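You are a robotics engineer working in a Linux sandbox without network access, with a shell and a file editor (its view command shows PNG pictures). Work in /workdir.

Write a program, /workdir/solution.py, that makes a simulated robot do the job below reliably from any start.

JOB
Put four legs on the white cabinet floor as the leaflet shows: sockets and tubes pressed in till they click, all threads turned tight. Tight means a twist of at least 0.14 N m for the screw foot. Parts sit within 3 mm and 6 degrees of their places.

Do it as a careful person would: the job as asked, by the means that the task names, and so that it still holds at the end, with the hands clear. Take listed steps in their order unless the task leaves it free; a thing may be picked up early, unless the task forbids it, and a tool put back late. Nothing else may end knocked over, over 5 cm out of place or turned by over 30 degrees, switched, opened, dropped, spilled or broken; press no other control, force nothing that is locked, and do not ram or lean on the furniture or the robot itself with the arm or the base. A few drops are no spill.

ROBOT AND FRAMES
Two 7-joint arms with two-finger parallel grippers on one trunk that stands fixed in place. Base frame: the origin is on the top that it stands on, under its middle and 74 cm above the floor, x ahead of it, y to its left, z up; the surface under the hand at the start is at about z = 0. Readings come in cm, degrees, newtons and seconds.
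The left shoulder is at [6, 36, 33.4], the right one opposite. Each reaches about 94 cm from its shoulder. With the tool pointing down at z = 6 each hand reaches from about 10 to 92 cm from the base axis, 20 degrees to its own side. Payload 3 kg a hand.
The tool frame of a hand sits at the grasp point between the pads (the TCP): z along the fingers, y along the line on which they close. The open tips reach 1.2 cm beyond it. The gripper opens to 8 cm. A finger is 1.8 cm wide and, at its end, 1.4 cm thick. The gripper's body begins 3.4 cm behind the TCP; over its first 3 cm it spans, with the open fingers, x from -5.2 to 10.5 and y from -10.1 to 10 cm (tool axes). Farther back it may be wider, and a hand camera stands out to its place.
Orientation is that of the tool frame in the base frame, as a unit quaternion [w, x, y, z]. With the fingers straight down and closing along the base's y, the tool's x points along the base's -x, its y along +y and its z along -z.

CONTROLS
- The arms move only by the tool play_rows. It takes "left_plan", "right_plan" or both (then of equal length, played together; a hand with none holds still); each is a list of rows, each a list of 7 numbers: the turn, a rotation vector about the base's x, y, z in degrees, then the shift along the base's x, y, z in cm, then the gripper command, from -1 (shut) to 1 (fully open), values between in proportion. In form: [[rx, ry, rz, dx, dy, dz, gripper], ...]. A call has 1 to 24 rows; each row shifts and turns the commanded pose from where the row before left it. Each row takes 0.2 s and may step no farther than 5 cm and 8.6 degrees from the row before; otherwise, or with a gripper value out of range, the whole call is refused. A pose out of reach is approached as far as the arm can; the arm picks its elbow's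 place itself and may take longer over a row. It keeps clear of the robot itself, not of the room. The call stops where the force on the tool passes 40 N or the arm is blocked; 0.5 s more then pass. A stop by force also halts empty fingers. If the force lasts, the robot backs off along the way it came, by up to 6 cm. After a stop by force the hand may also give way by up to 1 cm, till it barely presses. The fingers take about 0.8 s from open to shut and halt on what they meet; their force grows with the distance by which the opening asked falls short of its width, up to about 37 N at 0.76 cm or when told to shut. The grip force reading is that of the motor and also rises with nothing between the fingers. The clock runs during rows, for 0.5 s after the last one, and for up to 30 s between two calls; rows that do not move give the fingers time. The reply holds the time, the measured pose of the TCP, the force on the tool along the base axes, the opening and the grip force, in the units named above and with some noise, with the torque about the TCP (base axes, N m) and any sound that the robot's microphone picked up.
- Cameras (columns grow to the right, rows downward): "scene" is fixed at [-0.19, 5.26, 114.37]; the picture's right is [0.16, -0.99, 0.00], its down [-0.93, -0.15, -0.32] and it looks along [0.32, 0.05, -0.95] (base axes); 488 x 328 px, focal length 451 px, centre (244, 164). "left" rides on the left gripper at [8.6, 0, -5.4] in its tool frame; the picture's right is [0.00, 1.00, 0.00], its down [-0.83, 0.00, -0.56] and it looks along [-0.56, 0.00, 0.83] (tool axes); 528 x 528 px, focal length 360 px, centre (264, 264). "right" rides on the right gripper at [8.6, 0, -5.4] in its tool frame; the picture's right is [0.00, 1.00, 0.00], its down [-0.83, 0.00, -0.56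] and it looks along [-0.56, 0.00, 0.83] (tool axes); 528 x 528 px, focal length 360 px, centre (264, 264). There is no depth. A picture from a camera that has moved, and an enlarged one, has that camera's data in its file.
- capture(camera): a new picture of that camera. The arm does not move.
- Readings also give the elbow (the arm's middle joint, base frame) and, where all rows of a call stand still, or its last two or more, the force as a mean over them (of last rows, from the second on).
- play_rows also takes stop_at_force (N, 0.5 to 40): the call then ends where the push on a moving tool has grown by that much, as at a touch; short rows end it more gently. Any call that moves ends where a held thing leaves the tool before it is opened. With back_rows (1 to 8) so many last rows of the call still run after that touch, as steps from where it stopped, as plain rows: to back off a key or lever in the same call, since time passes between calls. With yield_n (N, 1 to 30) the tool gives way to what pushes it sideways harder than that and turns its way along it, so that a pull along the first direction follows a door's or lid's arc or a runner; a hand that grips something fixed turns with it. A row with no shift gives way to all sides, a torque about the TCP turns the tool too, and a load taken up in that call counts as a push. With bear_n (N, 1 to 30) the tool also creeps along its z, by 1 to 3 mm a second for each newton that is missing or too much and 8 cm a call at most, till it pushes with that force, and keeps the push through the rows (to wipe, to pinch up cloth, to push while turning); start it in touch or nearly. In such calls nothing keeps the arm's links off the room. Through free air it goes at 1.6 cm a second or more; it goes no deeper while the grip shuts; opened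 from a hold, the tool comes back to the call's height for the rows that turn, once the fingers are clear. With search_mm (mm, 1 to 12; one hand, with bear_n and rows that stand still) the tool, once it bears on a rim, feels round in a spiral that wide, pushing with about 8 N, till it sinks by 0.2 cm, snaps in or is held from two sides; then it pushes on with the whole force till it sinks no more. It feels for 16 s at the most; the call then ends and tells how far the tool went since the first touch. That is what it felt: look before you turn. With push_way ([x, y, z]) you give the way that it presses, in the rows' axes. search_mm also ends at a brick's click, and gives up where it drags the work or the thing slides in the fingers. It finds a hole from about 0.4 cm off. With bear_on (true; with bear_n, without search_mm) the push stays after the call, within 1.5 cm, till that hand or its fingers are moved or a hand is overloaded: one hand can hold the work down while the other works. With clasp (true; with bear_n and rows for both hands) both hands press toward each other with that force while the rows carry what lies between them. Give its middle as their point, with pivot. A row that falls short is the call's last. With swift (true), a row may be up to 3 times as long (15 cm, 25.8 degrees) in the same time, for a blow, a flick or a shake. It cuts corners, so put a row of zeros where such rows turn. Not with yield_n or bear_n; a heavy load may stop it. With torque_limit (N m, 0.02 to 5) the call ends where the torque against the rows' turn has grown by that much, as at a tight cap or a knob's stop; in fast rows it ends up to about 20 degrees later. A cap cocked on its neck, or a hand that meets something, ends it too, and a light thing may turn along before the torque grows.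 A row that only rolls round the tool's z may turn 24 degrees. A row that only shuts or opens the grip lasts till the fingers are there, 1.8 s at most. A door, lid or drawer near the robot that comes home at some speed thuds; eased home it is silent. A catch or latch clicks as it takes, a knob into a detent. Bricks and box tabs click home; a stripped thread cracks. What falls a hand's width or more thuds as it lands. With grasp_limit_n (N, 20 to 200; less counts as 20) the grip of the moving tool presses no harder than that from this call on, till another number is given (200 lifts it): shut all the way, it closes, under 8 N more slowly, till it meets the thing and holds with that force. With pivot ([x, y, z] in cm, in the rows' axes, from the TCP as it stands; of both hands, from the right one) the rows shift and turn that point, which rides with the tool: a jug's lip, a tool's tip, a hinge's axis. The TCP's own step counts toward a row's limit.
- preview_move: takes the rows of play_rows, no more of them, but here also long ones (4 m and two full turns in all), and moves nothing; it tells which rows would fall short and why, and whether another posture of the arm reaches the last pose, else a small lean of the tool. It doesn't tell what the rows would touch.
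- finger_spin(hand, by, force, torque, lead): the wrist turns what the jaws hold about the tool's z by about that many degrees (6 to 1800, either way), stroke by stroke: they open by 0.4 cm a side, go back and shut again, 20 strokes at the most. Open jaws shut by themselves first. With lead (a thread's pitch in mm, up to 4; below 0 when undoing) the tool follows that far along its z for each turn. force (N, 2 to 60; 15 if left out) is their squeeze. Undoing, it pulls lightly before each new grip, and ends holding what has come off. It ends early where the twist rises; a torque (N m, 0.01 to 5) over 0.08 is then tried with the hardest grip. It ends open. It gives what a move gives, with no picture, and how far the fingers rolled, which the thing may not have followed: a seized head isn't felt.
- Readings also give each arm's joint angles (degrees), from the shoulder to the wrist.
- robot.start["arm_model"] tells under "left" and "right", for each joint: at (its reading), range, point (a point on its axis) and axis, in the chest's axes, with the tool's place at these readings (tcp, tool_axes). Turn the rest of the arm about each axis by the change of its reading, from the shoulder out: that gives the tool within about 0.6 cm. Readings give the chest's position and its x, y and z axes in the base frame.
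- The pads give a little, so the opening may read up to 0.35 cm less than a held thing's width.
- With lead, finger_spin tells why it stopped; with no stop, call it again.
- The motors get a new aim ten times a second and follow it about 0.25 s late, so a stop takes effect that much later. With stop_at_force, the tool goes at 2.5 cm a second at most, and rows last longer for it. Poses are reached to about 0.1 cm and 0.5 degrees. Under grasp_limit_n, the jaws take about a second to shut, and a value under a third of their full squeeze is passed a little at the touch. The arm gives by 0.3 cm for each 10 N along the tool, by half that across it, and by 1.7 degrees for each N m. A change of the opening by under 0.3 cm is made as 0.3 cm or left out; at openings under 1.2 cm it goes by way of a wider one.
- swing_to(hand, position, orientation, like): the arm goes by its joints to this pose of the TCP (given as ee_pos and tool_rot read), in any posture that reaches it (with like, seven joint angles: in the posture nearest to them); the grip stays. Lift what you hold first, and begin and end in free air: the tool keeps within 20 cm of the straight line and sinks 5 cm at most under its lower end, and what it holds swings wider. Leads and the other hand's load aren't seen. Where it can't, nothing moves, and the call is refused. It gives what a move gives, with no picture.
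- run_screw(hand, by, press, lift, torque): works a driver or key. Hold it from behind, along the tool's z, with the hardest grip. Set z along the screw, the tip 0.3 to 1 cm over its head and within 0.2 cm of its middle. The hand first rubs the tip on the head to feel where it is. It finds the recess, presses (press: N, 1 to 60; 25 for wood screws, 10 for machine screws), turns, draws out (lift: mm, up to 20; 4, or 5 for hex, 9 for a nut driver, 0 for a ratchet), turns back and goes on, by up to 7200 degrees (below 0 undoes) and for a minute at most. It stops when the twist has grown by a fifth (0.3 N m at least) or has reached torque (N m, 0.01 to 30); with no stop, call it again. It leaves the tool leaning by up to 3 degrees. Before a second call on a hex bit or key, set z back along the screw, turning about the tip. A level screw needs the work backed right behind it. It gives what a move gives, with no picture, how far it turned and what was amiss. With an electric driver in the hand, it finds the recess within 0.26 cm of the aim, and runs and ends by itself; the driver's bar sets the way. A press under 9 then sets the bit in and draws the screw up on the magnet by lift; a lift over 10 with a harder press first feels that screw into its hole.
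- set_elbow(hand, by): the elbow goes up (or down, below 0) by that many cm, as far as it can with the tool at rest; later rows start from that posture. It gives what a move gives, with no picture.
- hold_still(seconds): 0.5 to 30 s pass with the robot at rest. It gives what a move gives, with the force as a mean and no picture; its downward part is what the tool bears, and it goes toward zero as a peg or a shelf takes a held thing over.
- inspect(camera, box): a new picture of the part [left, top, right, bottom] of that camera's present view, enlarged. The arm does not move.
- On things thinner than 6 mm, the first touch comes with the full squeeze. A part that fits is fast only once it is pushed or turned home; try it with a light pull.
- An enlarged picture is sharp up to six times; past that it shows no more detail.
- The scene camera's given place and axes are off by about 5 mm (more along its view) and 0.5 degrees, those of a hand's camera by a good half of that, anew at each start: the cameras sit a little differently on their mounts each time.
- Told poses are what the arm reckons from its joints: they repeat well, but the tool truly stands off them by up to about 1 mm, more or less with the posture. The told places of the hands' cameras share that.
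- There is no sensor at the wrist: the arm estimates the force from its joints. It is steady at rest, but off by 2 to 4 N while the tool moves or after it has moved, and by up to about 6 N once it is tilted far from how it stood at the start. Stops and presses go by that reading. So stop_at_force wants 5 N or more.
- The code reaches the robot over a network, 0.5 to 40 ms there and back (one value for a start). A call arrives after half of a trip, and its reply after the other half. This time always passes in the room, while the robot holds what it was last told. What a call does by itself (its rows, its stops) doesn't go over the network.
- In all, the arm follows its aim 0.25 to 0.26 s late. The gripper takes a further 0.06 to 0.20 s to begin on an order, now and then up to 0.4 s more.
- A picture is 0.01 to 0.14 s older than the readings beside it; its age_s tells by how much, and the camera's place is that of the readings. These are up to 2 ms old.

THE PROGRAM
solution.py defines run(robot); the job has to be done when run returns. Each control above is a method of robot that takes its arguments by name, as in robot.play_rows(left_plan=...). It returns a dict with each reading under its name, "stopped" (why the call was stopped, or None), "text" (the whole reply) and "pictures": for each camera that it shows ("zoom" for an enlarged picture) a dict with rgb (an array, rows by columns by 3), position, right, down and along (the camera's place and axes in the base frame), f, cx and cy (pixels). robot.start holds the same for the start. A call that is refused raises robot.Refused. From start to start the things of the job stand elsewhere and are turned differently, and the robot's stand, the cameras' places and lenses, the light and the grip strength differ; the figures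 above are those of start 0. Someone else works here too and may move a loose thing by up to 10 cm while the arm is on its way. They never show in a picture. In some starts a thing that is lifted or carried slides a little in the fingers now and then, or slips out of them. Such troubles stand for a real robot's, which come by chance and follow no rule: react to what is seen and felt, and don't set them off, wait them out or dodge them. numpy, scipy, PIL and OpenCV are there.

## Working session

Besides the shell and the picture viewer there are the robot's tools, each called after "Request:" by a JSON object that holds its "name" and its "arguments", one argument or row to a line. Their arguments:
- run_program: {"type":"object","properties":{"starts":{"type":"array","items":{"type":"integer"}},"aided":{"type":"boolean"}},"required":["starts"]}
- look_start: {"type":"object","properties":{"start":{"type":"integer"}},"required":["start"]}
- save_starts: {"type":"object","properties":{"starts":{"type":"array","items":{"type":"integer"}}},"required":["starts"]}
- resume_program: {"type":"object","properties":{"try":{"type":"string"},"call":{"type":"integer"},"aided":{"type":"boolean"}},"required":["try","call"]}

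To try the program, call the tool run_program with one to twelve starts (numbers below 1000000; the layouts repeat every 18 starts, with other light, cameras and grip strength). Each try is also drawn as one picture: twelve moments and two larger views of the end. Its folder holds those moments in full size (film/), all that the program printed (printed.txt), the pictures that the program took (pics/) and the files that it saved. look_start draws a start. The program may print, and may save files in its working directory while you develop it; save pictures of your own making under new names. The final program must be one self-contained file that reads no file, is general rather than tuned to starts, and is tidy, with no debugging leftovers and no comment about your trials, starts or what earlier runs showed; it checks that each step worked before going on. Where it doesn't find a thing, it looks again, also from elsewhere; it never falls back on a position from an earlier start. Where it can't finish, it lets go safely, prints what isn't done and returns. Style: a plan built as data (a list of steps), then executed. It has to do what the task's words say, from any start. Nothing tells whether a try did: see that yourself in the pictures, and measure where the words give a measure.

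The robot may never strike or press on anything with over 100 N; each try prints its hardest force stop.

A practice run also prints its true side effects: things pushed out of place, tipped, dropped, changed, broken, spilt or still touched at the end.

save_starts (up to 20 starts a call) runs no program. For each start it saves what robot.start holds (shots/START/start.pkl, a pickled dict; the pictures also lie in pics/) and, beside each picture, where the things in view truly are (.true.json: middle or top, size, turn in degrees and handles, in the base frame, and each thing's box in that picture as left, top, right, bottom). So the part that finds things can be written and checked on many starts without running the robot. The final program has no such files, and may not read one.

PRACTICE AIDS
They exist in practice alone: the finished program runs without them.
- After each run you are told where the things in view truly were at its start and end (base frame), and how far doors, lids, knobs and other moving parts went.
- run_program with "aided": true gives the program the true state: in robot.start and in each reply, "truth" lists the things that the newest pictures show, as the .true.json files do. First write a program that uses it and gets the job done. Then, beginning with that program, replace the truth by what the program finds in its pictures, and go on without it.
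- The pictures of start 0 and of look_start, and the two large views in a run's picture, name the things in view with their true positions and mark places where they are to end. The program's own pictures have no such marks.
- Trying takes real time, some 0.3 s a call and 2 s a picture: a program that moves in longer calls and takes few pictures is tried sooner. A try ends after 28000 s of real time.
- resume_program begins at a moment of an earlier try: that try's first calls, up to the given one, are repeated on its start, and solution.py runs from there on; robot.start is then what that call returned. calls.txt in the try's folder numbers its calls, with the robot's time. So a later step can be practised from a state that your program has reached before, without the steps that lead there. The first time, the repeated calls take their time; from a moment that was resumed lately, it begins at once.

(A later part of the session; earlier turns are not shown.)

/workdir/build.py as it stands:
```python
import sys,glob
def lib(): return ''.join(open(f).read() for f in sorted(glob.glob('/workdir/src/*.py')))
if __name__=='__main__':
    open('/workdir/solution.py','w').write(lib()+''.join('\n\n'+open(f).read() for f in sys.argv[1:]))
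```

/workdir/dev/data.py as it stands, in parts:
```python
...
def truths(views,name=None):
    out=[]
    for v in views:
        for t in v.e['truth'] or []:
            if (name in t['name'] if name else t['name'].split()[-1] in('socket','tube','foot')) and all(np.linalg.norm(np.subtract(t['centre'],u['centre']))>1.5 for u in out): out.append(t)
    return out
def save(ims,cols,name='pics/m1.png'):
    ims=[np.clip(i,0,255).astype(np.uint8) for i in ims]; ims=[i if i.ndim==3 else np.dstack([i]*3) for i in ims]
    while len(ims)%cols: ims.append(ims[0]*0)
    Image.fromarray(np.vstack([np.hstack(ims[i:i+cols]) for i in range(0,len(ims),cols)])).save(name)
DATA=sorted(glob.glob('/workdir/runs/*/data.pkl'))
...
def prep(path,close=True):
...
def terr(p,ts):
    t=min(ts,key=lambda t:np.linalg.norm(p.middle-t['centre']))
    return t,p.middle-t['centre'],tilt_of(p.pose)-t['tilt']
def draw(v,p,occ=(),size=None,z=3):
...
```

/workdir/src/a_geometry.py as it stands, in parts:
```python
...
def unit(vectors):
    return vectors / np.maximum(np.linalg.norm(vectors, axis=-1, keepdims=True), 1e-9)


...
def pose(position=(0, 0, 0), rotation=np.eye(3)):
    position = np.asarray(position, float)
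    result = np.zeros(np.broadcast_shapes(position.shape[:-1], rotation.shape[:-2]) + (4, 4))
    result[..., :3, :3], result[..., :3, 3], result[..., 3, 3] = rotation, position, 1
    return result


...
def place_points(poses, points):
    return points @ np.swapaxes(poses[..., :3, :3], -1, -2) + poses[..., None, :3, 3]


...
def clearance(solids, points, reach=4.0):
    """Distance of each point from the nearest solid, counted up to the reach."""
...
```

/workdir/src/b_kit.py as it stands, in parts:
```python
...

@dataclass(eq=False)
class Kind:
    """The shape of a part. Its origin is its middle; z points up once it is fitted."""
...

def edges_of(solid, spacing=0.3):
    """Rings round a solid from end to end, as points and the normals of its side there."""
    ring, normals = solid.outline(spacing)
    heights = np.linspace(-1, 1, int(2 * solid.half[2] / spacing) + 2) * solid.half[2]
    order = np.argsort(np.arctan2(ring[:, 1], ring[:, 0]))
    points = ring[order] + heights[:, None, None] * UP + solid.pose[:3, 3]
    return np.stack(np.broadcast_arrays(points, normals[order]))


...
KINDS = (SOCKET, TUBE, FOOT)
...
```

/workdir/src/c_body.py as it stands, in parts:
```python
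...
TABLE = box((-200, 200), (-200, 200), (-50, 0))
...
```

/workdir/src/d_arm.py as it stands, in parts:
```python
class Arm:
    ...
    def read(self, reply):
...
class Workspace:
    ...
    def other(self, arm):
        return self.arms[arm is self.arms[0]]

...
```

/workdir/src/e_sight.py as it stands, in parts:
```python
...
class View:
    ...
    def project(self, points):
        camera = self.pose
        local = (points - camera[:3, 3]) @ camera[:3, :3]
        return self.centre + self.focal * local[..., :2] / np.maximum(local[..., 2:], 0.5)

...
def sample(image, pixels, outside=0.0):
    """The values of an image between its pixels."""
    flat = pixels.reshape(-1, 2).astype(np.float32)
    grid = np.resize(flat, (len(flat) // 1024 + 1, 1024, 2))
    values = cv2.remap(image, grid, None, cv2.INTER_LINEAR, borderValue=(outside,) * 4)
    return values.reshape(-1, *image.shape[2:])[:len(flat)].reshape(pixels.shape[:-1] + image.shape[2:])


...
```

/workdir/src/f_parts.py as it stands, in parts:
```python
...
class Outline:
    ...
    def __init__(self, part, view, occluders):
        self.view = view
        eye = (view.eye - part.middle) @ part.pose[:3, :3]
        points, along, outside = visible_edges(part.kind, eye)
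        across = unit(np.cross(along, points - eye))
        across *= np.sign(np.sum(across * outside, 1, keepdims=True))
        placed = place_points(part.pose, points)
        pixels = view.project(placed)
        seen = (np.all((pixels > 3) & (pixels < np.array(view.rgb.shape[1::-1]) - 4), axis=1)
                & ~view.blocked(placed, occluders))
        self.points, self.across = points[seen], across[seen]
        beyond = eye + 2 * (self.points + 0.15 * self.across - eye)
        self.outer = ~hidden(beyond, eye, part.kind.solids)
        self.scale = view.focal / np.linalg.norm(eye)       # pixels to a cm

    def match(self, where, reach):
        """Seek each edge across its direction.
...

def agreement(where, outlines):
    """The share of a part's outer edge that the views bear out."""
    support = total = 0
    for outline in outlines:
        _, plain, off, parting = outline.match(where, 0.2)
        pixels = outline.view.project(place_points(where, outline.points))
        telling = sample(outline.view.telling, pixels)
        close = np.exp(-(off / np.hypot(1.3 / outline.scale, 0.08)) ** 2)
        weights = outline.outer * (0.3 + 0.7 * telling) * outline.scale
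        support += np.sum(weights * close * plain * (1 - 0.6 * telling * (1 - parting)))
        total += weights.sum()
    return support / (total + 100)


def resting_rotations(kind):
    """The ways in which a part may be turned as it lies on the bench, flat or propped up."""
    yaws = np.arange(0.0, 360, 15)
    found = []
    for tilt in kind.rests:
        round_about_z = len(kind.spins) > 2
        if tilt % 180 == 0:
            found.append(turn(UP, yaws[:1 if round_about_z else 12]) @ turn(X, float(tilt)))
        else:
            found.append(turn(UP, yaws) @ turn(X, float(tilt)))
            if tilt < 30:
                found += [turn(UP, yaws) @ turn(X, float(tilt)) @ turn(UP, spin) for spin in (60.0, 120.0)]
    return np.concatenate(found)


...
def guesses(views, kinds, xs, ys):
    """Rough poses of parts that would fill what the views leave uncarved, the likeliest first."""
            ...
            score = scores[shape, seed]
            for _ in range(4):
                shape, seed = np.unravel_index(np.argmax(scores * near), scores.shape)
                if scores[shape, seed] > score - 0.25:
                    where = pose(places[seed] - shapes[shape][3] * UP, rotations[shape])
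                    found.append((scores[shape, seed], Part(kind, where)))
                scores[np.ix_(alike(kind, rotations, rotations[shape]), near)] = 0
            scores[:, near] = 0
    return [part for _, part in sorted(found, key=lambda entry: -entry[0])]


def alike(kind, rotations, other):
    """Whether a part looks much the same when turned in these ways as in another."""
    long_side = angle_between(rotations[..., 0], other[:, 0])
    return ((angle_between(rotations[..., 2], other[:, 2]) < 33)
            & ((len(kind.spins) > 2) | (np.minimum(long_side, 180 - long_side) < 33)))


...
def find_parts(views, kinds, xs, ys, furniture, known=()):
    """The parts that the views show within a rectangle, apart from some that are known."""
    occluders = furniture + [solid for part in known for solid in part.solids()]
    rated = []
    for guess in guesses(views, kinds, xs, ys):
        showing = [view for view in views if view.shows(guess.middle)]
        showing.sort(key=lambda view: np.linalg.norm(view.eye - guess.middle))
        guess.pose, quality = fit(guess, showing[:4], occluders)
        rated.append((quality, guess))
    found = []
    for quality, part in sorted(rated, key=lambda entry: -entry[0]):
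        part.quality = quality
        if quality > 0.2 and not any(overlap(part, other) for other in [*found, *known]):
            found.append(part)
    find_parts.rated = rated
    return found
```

View /workdir/pics/m1.png

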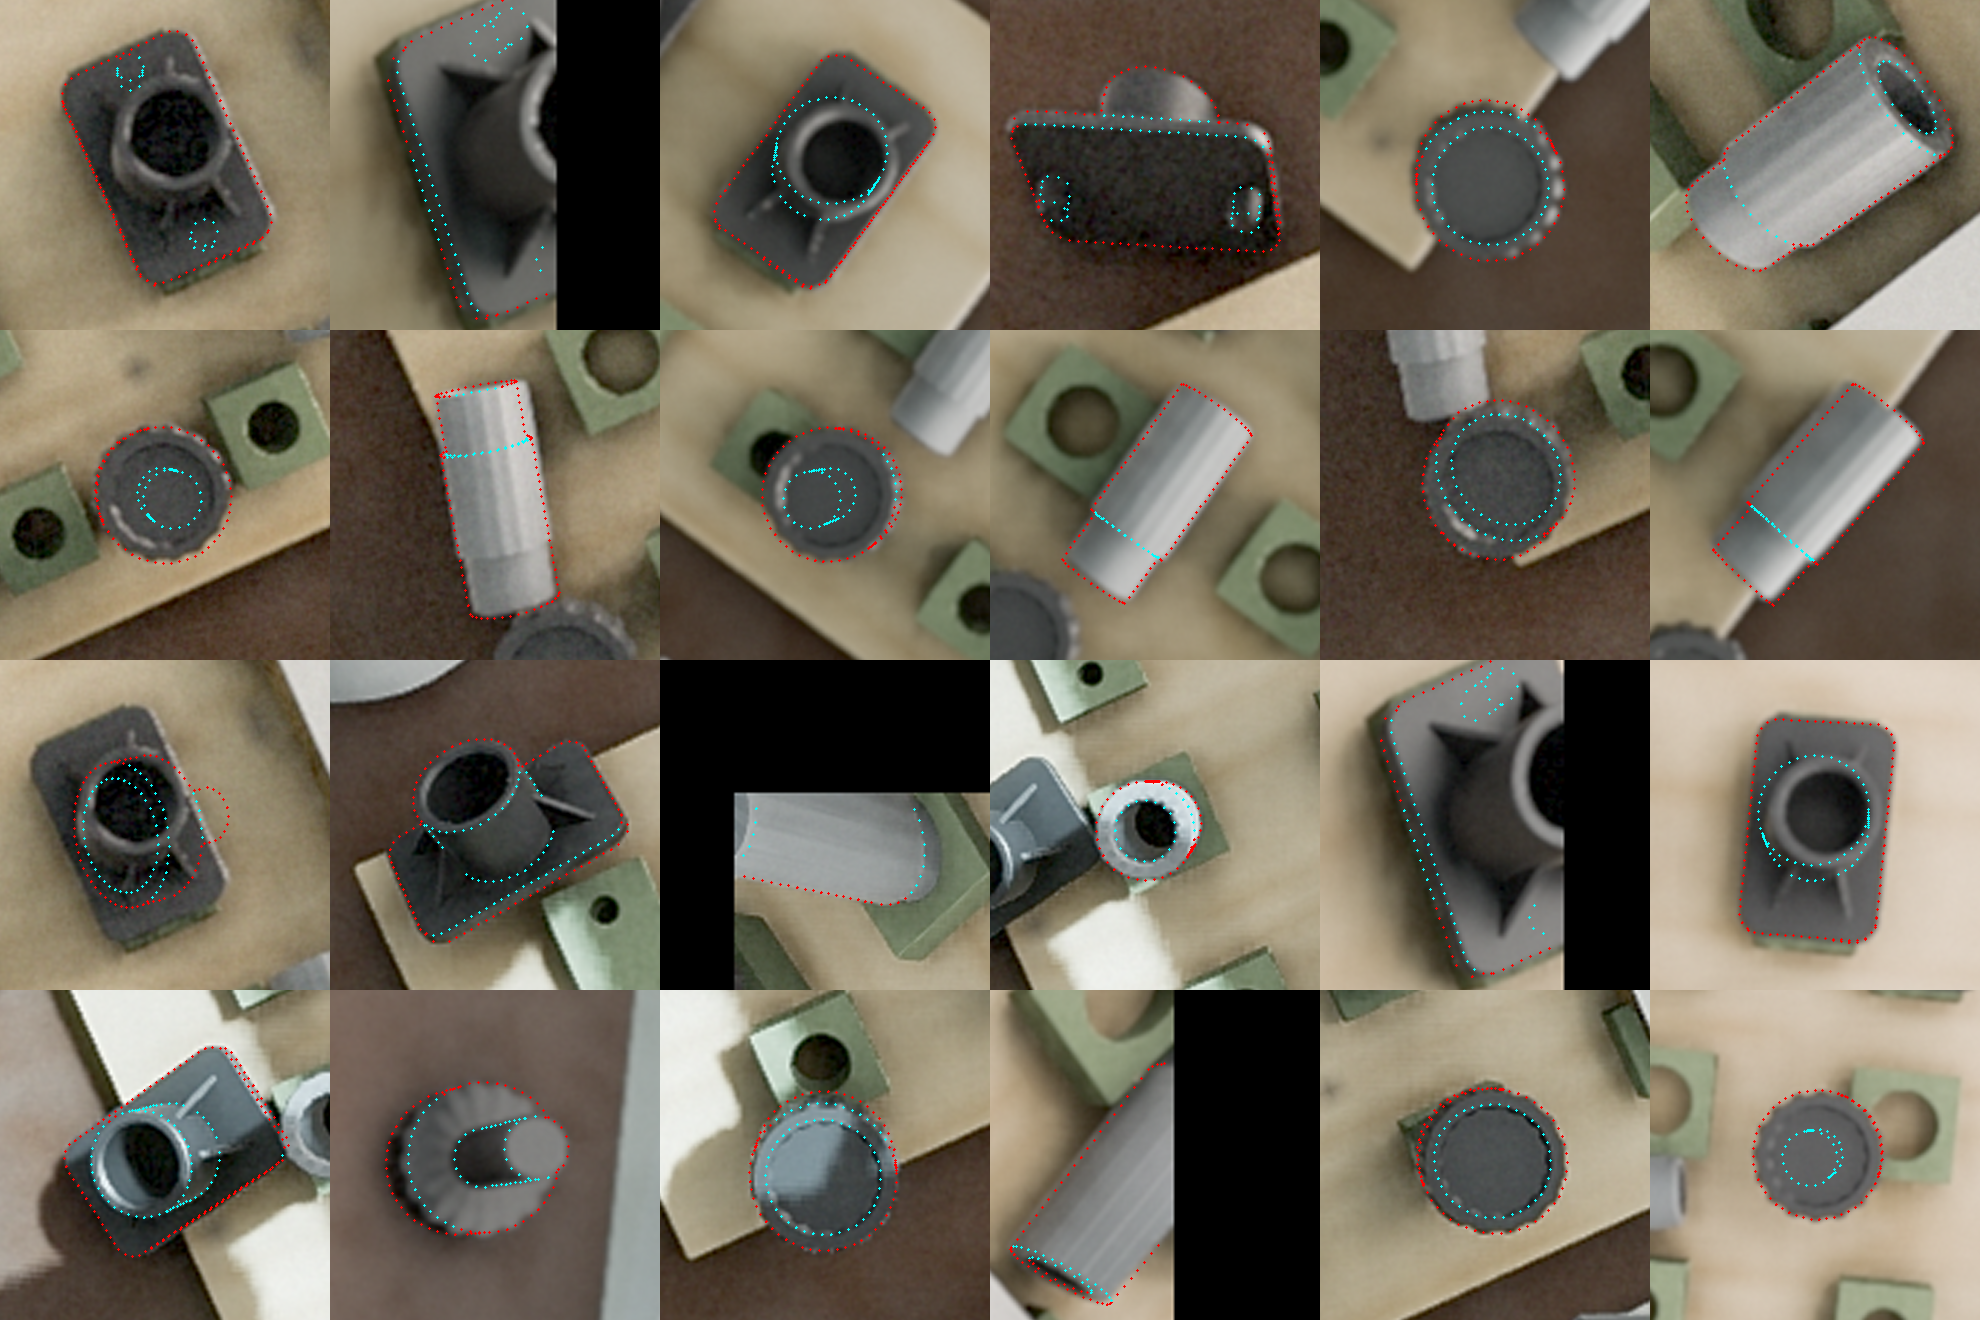

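```bash
cd /workdir && python - <<'EOF'
s=open('src/f_parts.py').read()
a=s.index('def agreement('); b=s.index('def resting_rotations')
s=s[:a]+'''def agreement(where, outlines):
    """The share of a part's outer edge that the views bear out, with a bonus for inner edges."""
    support = total = 0
    for outline in outlines:
        _, plain, off, parting = outline.match(where, 0.2)
        pixels = outline.view.project(place_points(where, outline.points))
        telling = sample(outline.view.telling, pixels)
        found = plain * np.exp(-(off / np.hypot(1.3 / outline.scale, 0.08)) ** 2)
        weights = outline.scale * outline.lengths * np.where(outline.outer, 0.3 + 0.7 * telling, 1)
        support += weights @ np.where(outline.outer, found * (1 - 0.6 * telling * (1 - parting)), found - 0.06)
        total += weights @ outline.outer
    return support / (total + 30)


def unrest(part, furniture):
    """How far a part is from lying on something: afloat, or sunk into the bench or the board."""
    points = place_points(part.pose, part.kind.points)
    return max(clearance([TABLE, *furniture], points).min(), -clearance([TABLE, *furniture[:2]], points).min())


'''+s[b:]
s=s.replace('''        self.points, self.across = points[seen], across[seen]
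''','''        self.points, self.across = points[seen], across[seen]
        self.lengths = EDGE_SPACING * np.linalg.norm(np.cross(along, unit(points - eye)), axis=1)[seen]
''')
s=s.replace('''        rated.append((quality, guess))''','''        rated.append((quality - 0.3 * max(0, unrest(guess, occluders) - 0.3), guess))''')
s=s.replace('''    return [part for _, part in sorted(found, key=lambda entry: -entry[0])]
''','''    guesses.all=found
    return [part for score, part in found if not any(
        rival > score + 0.3 and np.linalg.norm(other.middle - part.middle) < 3.5 for rival, other in found)]
''')
open('src/f_parts.py','w').write(s)
s=open('src/b_kit.py').read()
s=s.replace("def edges_of(solid, spacing=0.3):","def edges_of(solid):").replace("solid.outline(spacing)","solid.outline(EDGE_SPACING)").replace("solid.half[2] / spacing","solid.half[2] / EDGE_SPACING")
s=s.replace("@dataclass(eq=False)\nclass Kind","EDGE_SPACING = 0.3\n\n\n@dataclass(eq=False)\nclass Kind")
open('src/b_kit.py','w').write(s)
EOF
cat > t_close.py <<'EOF'
import build,sys; exec(build.lib()); exec(open('dev/data.py').read())
ims=[]
for path in [DATA[int(i)] for i in sys.argv[1:]]:
    w,views=prep(path); ts=truths(views); print(path[-18:])
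    for t in ts:
        c=np.array(t['centre']); vs=[v for v in views if v.tag=='close' and np.linalg.norm(v.e['at']-c)<1]
        kind=[k for k in KINDS if k.name in t['name']][0]
        if not vs: print('  no view',t['name'],c); continue
        t0=time.time(); ps=find_parts(vs,KINDS,c[0]+np.array([-3,3]),c[1]+np.array([-3,3]),w.furniture)
        if not ps: print('  NONE',t['name'],c); continue
        p=ps[0]; _,d,a=terr(p,[t])
        riv=max([q for q,o in find_parts.rated if (o.kind is not p.kind or not alike(p.kind,o.pose[:3,:3],p.pose[:3,:3]))]+[0])
        bad=p.kind is not kind or np.abs(d).max()>0.3 or abs(a)>4
        print('  ',p.kind.name,t['name'],p.middle,d,round(a,1),t['tilt'],'q %.2f riv %.2f'%(p.quality,riv),len(vs),len(find_parts.rated),'%.1fs'%(time.time()-t0),'BAD' if bad else '')
        ims.append([draw(v,p,w.furniture) for v in (vs*2)[:2]]+[-10*bad+p.quality-riv])
ims.sort(key=lambda e:e[2])
save([i for e in ims[:12] for i in e[:2]],6,'pics/m%d.png'%(1+int(sys.argv[1])//4))
EOF
export OMP_NUM_THREADS=1 OPENBLAS_NUM_THREADS=1; python t_close.py 0 1 2 3 > a.txt & python t_close.py 4 5 6 7 > b.txt; wait; cat a.txt b.txt
```

```text
0_start12/data.pkl
   socket leg socket [28.09 36.46  3.61] [ 0.09 -0.04 -0.19] 0.3 0 q 0.72 riv 0.63 2 14 1.3s 
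   socket leg socket [28.12 46.87  3.85] [ 0.12 -0.13  0.05] 1.2 0 q 0.75 riv 0.67 2 18 0.7s 
   socket leg socket [ 27.94 -12.53   2.15] [-0.06 -0.03 -1.65] 179.1 0 q 0.80 riv 0.80 2 19 0.8s BAD
   socket leg socket [ 14.3  -19.87   2.57] [-0.1  -0.07  0.17] 0.7 104 q 0.71 riv 0.20 2 8 0.3s 
   tube leg tube [38.43 40.64  3.26] [-0.07  0.04  0.06] 0.6 90 q 0.63 riv 0.41 2 14 0.6s 
   tube leg tube [37.99 53.8   3.42] [-0.01 -0.1   0.22] -1.8 90 q 0.56 riv 0.38 2 14 0.5s 
   tube leg tube [39.95 -8.49  3.25] [-0.05  0.01  0.05] 0.4 90 q 0.62 riv 0.46 2 14 0.6s 
   tube leg tube [ 40.84 -29.41   3.27] [-0.06 -0.01  0.07] 1.0 90 q 0.58 riv 0.38 2 14 0.6s 
   foot screw foot [45.96 39.71  3.65] [-0.14  0.11 -0.15] 2.5 0 q 0.58 riv 0.26 2 12 0.6s 
   foot screw foot [45.61 53.56  4.04] [-0.99 -0.54  0.24] 45.5 0 q 0.45 riv 0.23 2 16 0.7s BAD
   foot screw foot [ 46.8  -17.89   3.75] [ 0.1   0.01 -0.05] 3.8 0 q 0.62 riv 0.36 2 14 0.7s 
   foot screw foot [ 46.38 -29.09   4.28] [-1.12  0.21  0.48] 50.7 0 q 0.33 riv 0.17 2 27 1.3s BAD
0_start13/data.pkl
   socket leg socket [27.89 26.59  3.96] [-0.11  0.09  0.16] 0.6 0 q 0.77 riv 0.65 2 16 0.8s 
   socket leg socket [27.96 36.94  4.05] [-0.04 -0.06  0.25] 2.0 0 q 0.71 riv 0.63 2 14 0.6s 
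   socket leg socket [ 20.62 -35.08   3.58] [-0.08  0.12  0.08] -1.1 25 q 0.86 riv 0.40 2 17 0.8s 
   socket leg socket [ 36.46 -39.94   3.22] [0.06 0.06 0.42] 1.5 14 q 0.51 riv 0.37 2 18 0.8s BAD
   tube leg tube [42.17 24.12  3.52] [-0.13  0.12  0.32] 0.9 90 q 0.64 riv 0.46 2 15 0.6s BAD
   tube leg tube [46.32 47.9   2.66] [-0.18 -0.    0.26] 0.0 101 q 0.52 riv 0.34 2 14 0.7s 
   tube leg tube [ 37.93 -22.3    5.58] [-0.07  0.2  -0.02] 0.3 0 q 0.98 riv 0.57 2 9 0.4s 
   tube leg tube [ 37.97 -32.8    5.59] [-0.03  0.2  -0.01] 0.5 0 q 0.85 riv 0.35 2 24 1.1s 
   foot screw foot [40.25 34.85  4.06] [0.75 1.25 0.26] 56.1 0 q 0.27 riv 0.21 2 15 0.7s BAD
   foot screw foot [30.57 56.39  2.14] [-0.13  0.19 -0.16] -0.9 180 q 0.65 riv 0.29 2 7 0.3s 
   foot screw foot [ 46.68 -22.28   3.69] [-0.02  0.22 -0.11] 2.2 0 q 0.63 riv 0.34 2 11 0.5s 
   foot screw foot [ 49.75 -34.16   3.68] [-0.05  0.14 -0.12] 1.8 0 q 0.75 riv 0.38 2 10 0.5s 
0_start14/data.pkl
   socket leg socket [27.89 36.51  3.86] [-0.11  0.01  0.06] 0.3 0 q 0.75 riv 0.68 2 13 0.6s 
   socket leg socket [40.45 55.57  2.75] [-0.05  0.07 -0.05] -0.5 24 q 0.79 riv 0.28 2 13 0.7s 
   socket leg socket [ 34.92 -32.11   2.88] [-0.08 -0.01  0.08] -0.8 14 q 0.69 riv 0.25 2 13 0.7s 
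   socket leg socket [ 19.42 -23.37   3.7 ] [-0.08  0.03  0.1 ] 2.7 0 q 0.73 riv 0.64 2 15 0.8s 
   tube leg tube [37.88 36.43  5.58] [-0.12 -0.07 -0.02] 0.8 0 q 0.79 riv 0.53 2 7 0.4s 
   tube leg tube [27.83 68.63  1.8 ] [-0.07  0.03  0.1 ] -0.6 90 q 0.47 riv 0.33 2 12 0.6s 
   tube leg tube [ 37.95 -12.44   5.53] [-0.05  0.06 -0.07] 0.2 0 q 0.89 riv 0.55 2 7 0.4s 
   tube leg tube [ 51.18 -27.74   3.23] [-0.02  0.06  0.03] -1.0 90 q 0.67 riv 0.44 2 14 0.7s 
   foot screw foot [46.79 36.49  3.49] [ 0.09 -0.01 -0.31] 0.2 0 q 0.57 riv 0.43 2 10 0.6s BAD
   foot screw foot [50.72 51.42  3.57] [ 0.12  0.02 -0.23] 0.5 0 q 0.67 riv 0.38 2 14 0.7s 
   foot screw foot [ 47.65 -15.55   3.62] [ 0.05  0.05 -0.18] 2.6 0 q 0.62 riv 0.40 2 19 0.9s 
   foot screw foot [ 43.75 -33.55   1.93] [-0.05  0.05  0.03] -2.3 64 q 0.44 riv 0.25 2 8 0.4s 
0_start15/data.pkl
   socket leg socket [27.9  36.41  4.02] [-0.1  -0.09  0.22] 3.0 0 q 0.70 riv 0.63 2 16 0.8s 
   socket leg socket [29.82 55.27  2.9 ] [-0.18  0.07  0.1 ] -0.6 14 q 0.68 riv 0.44 2 16 0.8s 
   socket leg socket [ 23.83 -12.94   3.91] [0.03 0.06 0.11] 1.5 0 q 0.86 riv 0.73 2 16 0.9s 
   socket leg socket [ 21.13 -24.46   3.63] [-0.07  0.04  0.13] -0.2 25 q 0.84 riv 0.26 2 10 0.5s 
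   tube leg tube [43.82 42.14  3.09] [ 0.02 -0.06 -0.11] 0.2 90 q 0.68 riv 0.43 2 16 0.9s 
   tube leg tube [33.95 69.35  1.54] [-0.05  0.05 -0.16] -0.3 90 q 0.44 riv 0.34 2 10 0.5s 
   tube leg tube [ 39.82 -18.08   3.23] [0.02 0.02 0.03] -2.1 90 q 0.71 riv 0.48 2 15 0.8s 
   tube leg tube [ 48.44 -28.29   3.37] [-0.06  0.01  0.17] -1.2 90 q 0.60 riv 0.52 2 15 0.7s 
   foot screw foot [46.75 36.61  3.58] [ 0.05  0.11 -0.22] 2.1 0 q 0.59 riv 0.39 2 15 0.8s 
   foot screw foot [49.47 54.35  3.52] [ 0.07  0.05 -0.28] 1.4 0 q 0.64 riv 0.17 2 10 0.5s 
   foot screw foot [ 47.27 -17.56   3.76] [ 0.07  0.04 -0.04] 3.1 0 q 0.62 riv 0.40 2 13 0.6s 
   foot screw foot [ 39.28 -28.59   3.78] [-0.02  0.11 -0.02] 1.5 0 q 0.77 riv 0.24 2 11 0.5s 
0_start17/data.pkl
   socket leg socket [27.9  36.53  3.88] [-0.1   0.03  0.08] 1.0 0 q 0.79 riv 0.75 2 14 1.3s 
   socket leg socket [27.89 47.03  3.82] [-0.11  0.03  0.02] 0.3 0 q 0.90 riv 0.74 2 16 0.6s 
   socket leg socket [ 24.52 -16.08   3.72] [0.02 0.12 0.22] 1.7 25 q 0.79 riv 0.25 2 14 0.5s 
   socket leg socket [ 22.5  -25.64   3.66] [0.1  0.06 0.16] -0.1 25 q 0.66 riv 0.30 2 16 0.5s 
   tube leg tube [37.96 36.5   5.5 ] [-0.04  0.   -0.1 ] 0.6 0 q 0.91 riv 0.60 2 7 0.3s 
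   tube leg tube [46.58 52.36  3.27] [-0.02  0.06  0.07] -0.6 90 q 0.82 riv 0.52 2 14 0.5s 
   tube leg tube [33.77 -8.16  3.44] [-0.03  0.04  0.24] 2.0 90 q 0.65 riv 0.51 2 21 0.8s 
   tube leg tube [ 37.98 -22.86   5.78] [-0.02  0.14  0.18] 0.2 0 q 0.79 riv 0.56 2 7 0.2s 
   foot screw foot [46.78 36.46  3.6 ] [ 0.08 -0.04 -0.2 ] 1.9 0 q 0.71 riv 0.51 2 9 0.4s 
   foot screw foot [62.19 45.11  2.08] [-0.01 -0.09 -0.22] -1.8 180 q 0.62 riv 0.25 2 8 0.4s 
   foot screw foot [ 45.56 -19.59   6.38] [-0.14 -0.09  2.58] 169.8 0 q 0.37 riv 0.28 2 17 0.8s BAD
   foot screw foot [ 41.68 -30.34   3.65] [ 0.08  0.16 -0.15] 3.6 0 q 0.59 riv 0.45 2 16 0.7s 
20_start2/data.pkl
   socket leg socket [23.   26.41  3.87] [ 0.   -0.09  0.07] 0.8 0 q 0.80 riv 0.68 2 20 0.9s 
   socket leg socket [25.68 44.45  3.56] [ 0.08 -0.05 -0.04] 2.1 0 q 0.80 riv 0.64 2 12 0.6s 
   socket leg socket [ 24.78 -44.04   2.17] [-0.12 -0.04  0.17] -0.1 25 q 0.67 riv 0.31 2 12 0.6s 
  NONE leg socket [ 26.3 -30.7   3.8]
   tube leg tube [34.93 30.7   3.25] [ 0.03 -0.    0.05] 0.4 90 q 0.62 riv 0.40 2 11 0.6s 
   tube leg tube [16.74 49.31  1.65] [ 0.04 -0.09 -0.05] -1.8 90 q 0.57 riv 0.41 2 15 0.7s 
   tube leg tube [  2.05 -22.55   1.86] [-0.05  0.05  0.16] 0.8 90 q 0.39 riv 0.29 2 10 0.5s 
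   tube leg tube [ 37.72 -30.81   3.38] [-0.08 -0.11  0.18] -3.2 90 q 0.63 riv 0.42 2 15 0.7s 
   foot screw foot [41.77 26.49  3.67] [ 0.07 -0.01 -0.13] 3.9 0 q 0.62 riv 0.34 2 10 0.4s 
   foot screw foot [46.02 33.99  3.74] [ 0.02 -0.01 -0.06] 1.3 0 q 0.63 riv 0.19 2 10 0.4s 
   foot screw foot [ 41.67 -22.92   6.17] [-0.03 -0.42  2.37] 169.5 0 q 0.35 riv 0.23 2 11 0.6s BAD
   foot screw foot [ 49.24 -40.17   1.99] [-0.16 -0.07  0.09] 1.0 64 q 0.54 riv 0.21 2 8 0.4s 
20_start7/data.pkl
   socket leg socket [28.05 16.54  3.74] [ 0.05  0.04 -0.06] 0.8 0 q 0.78 riv 0.67 2 8 0.4s 
   socket leg socket [33.45 34.4   3.78] [ 0.05 -0.    0.18] 4.7 0 q 0.68 riv 0.58 2 18 0.8s BAD
   socket leg socket [ 19.35 -41.17   3.77] [-0.05  0.13  0.17] 1.3 0 q 0.87 riv 0.78 2 19 1.0s 
   socket leg socket [ 24.53 -50.41   3.7 ] [-0.07  0.19  0.1 ] 1.9 0 q 0.64 riv 0.49 2 17 0.8s 
   tube leg tube [48.82 22.98  3.26] [0.12 0.18 0.06] 0.0 90 q 0.56 riv 0.45 2 14 0.7s 
   tube leg tube [38.06 27.07  5.63] [0.06 0.07 0.03] 0.6 0 q 0.95 riv 0.53 2 10 0.5s 
   tube leg tube [ 26.16 -27.46   3.25] [-0.14  0.24  0.05] 1.2 90 q 0.62 riv 0.47 2 14 0.7s 
   tube leg tube [ 37.88 -42.8    5.58] [-0.12  0.2  -0.02] 0.2 0 q 0.94 riv 0.54 2 10 0.5s 
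   foot screw foot [45.4  13.46  3.64] [ 0.1   0.06 -0.16] 1.6 0 q 0.69 riv 0.37 2 10 0.6s 
   foot screw foot [49.52 31.67  3.58] [ 0.02  0.07 -0.22] 1.5 0 q 0.71 riv 0.38 2 10 0.5s 
   foot screw foot [ 49.88 -32.6    3.73] [-0.02  0.3  -0.07] 4.4 0 q 0.73 riv 0.44 2 10 0.6s BAD
   foot screw foot [ 42.26 -50.52   3.77] [-0.14  0.18 -0.03] 0.4 0 q 0.83 riv 0.26 2 10 0.5s 
20_start9/data.pkl
   socket leg socket [27.96 26.53  3.9 ] [-0.04  0.03  0.1 ] 1.0 0 q 0.77 riv 0.69 2 14 0.7s 
   socket leg socket [28.02 37.05  3.94] [0.02 0.05 0.14] 4.9 0 q 0.68 riv 0.66 2 16 0.8s BAD
   socket leg socket [ 26.09 -43.06   2.09] [-0.11 -0.06  0.09] -1.9 25 q 0.71 riv 0.24 2 9 0.5s 
   socket leg socket [ 20.32 -26.95   3.06] [0.02 0.05 0.16] -0.9 14 q 0.81 riv 0.49 2 10 0.5s 
   tube leg tube [42.31 33.38  3.28] [0.01 0.08 0.08] 3.0 90 q 0.63 riv 0.46 2 14 0.8s 
   tube leg tube [34.71 44.06  3.32] [0.11 0.16 0.12] -2.5 91 q 0.56 riv 0.42 2 18 0.9s 
   tube leg tube [ 42.74 -26.55   3.26] [ 0.04 -0.05  0.06] -1.7 90 q 0.80 riv 0.51 2 27 1.5s 
   tube leg tube [ 52.65 -47.23   1.84] [-0.05 -0.03  0.14] 1.4 90 q 0.67 riv 0.39 2 26 1.3s 
   foot screw foot [46.47 26.46  3.63] [-0.23 -0.04 -0.17] 3.8 0 q 0.57 riv 0.38 2 14 0.7s 
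   foot screw foot [50.94 36.89  3.77] [-0.16 -0.11 -0.03] 3.3 0 q 0.60 riv 0.40 2 15 0.8s 
   foot screw foot [ 46.69 -22.56   3.69] [-0.01 -0.06 -0.11] 1.9 0 q 0.66 riv 0.46 2 34 1.7s 
   foot screw foot [ 53.86 -52.61   2.3 ] [-0.14 -0.01 -0.  ] -1.6 180 q 0.65 riv 0.27 2 25 1.1s 
```

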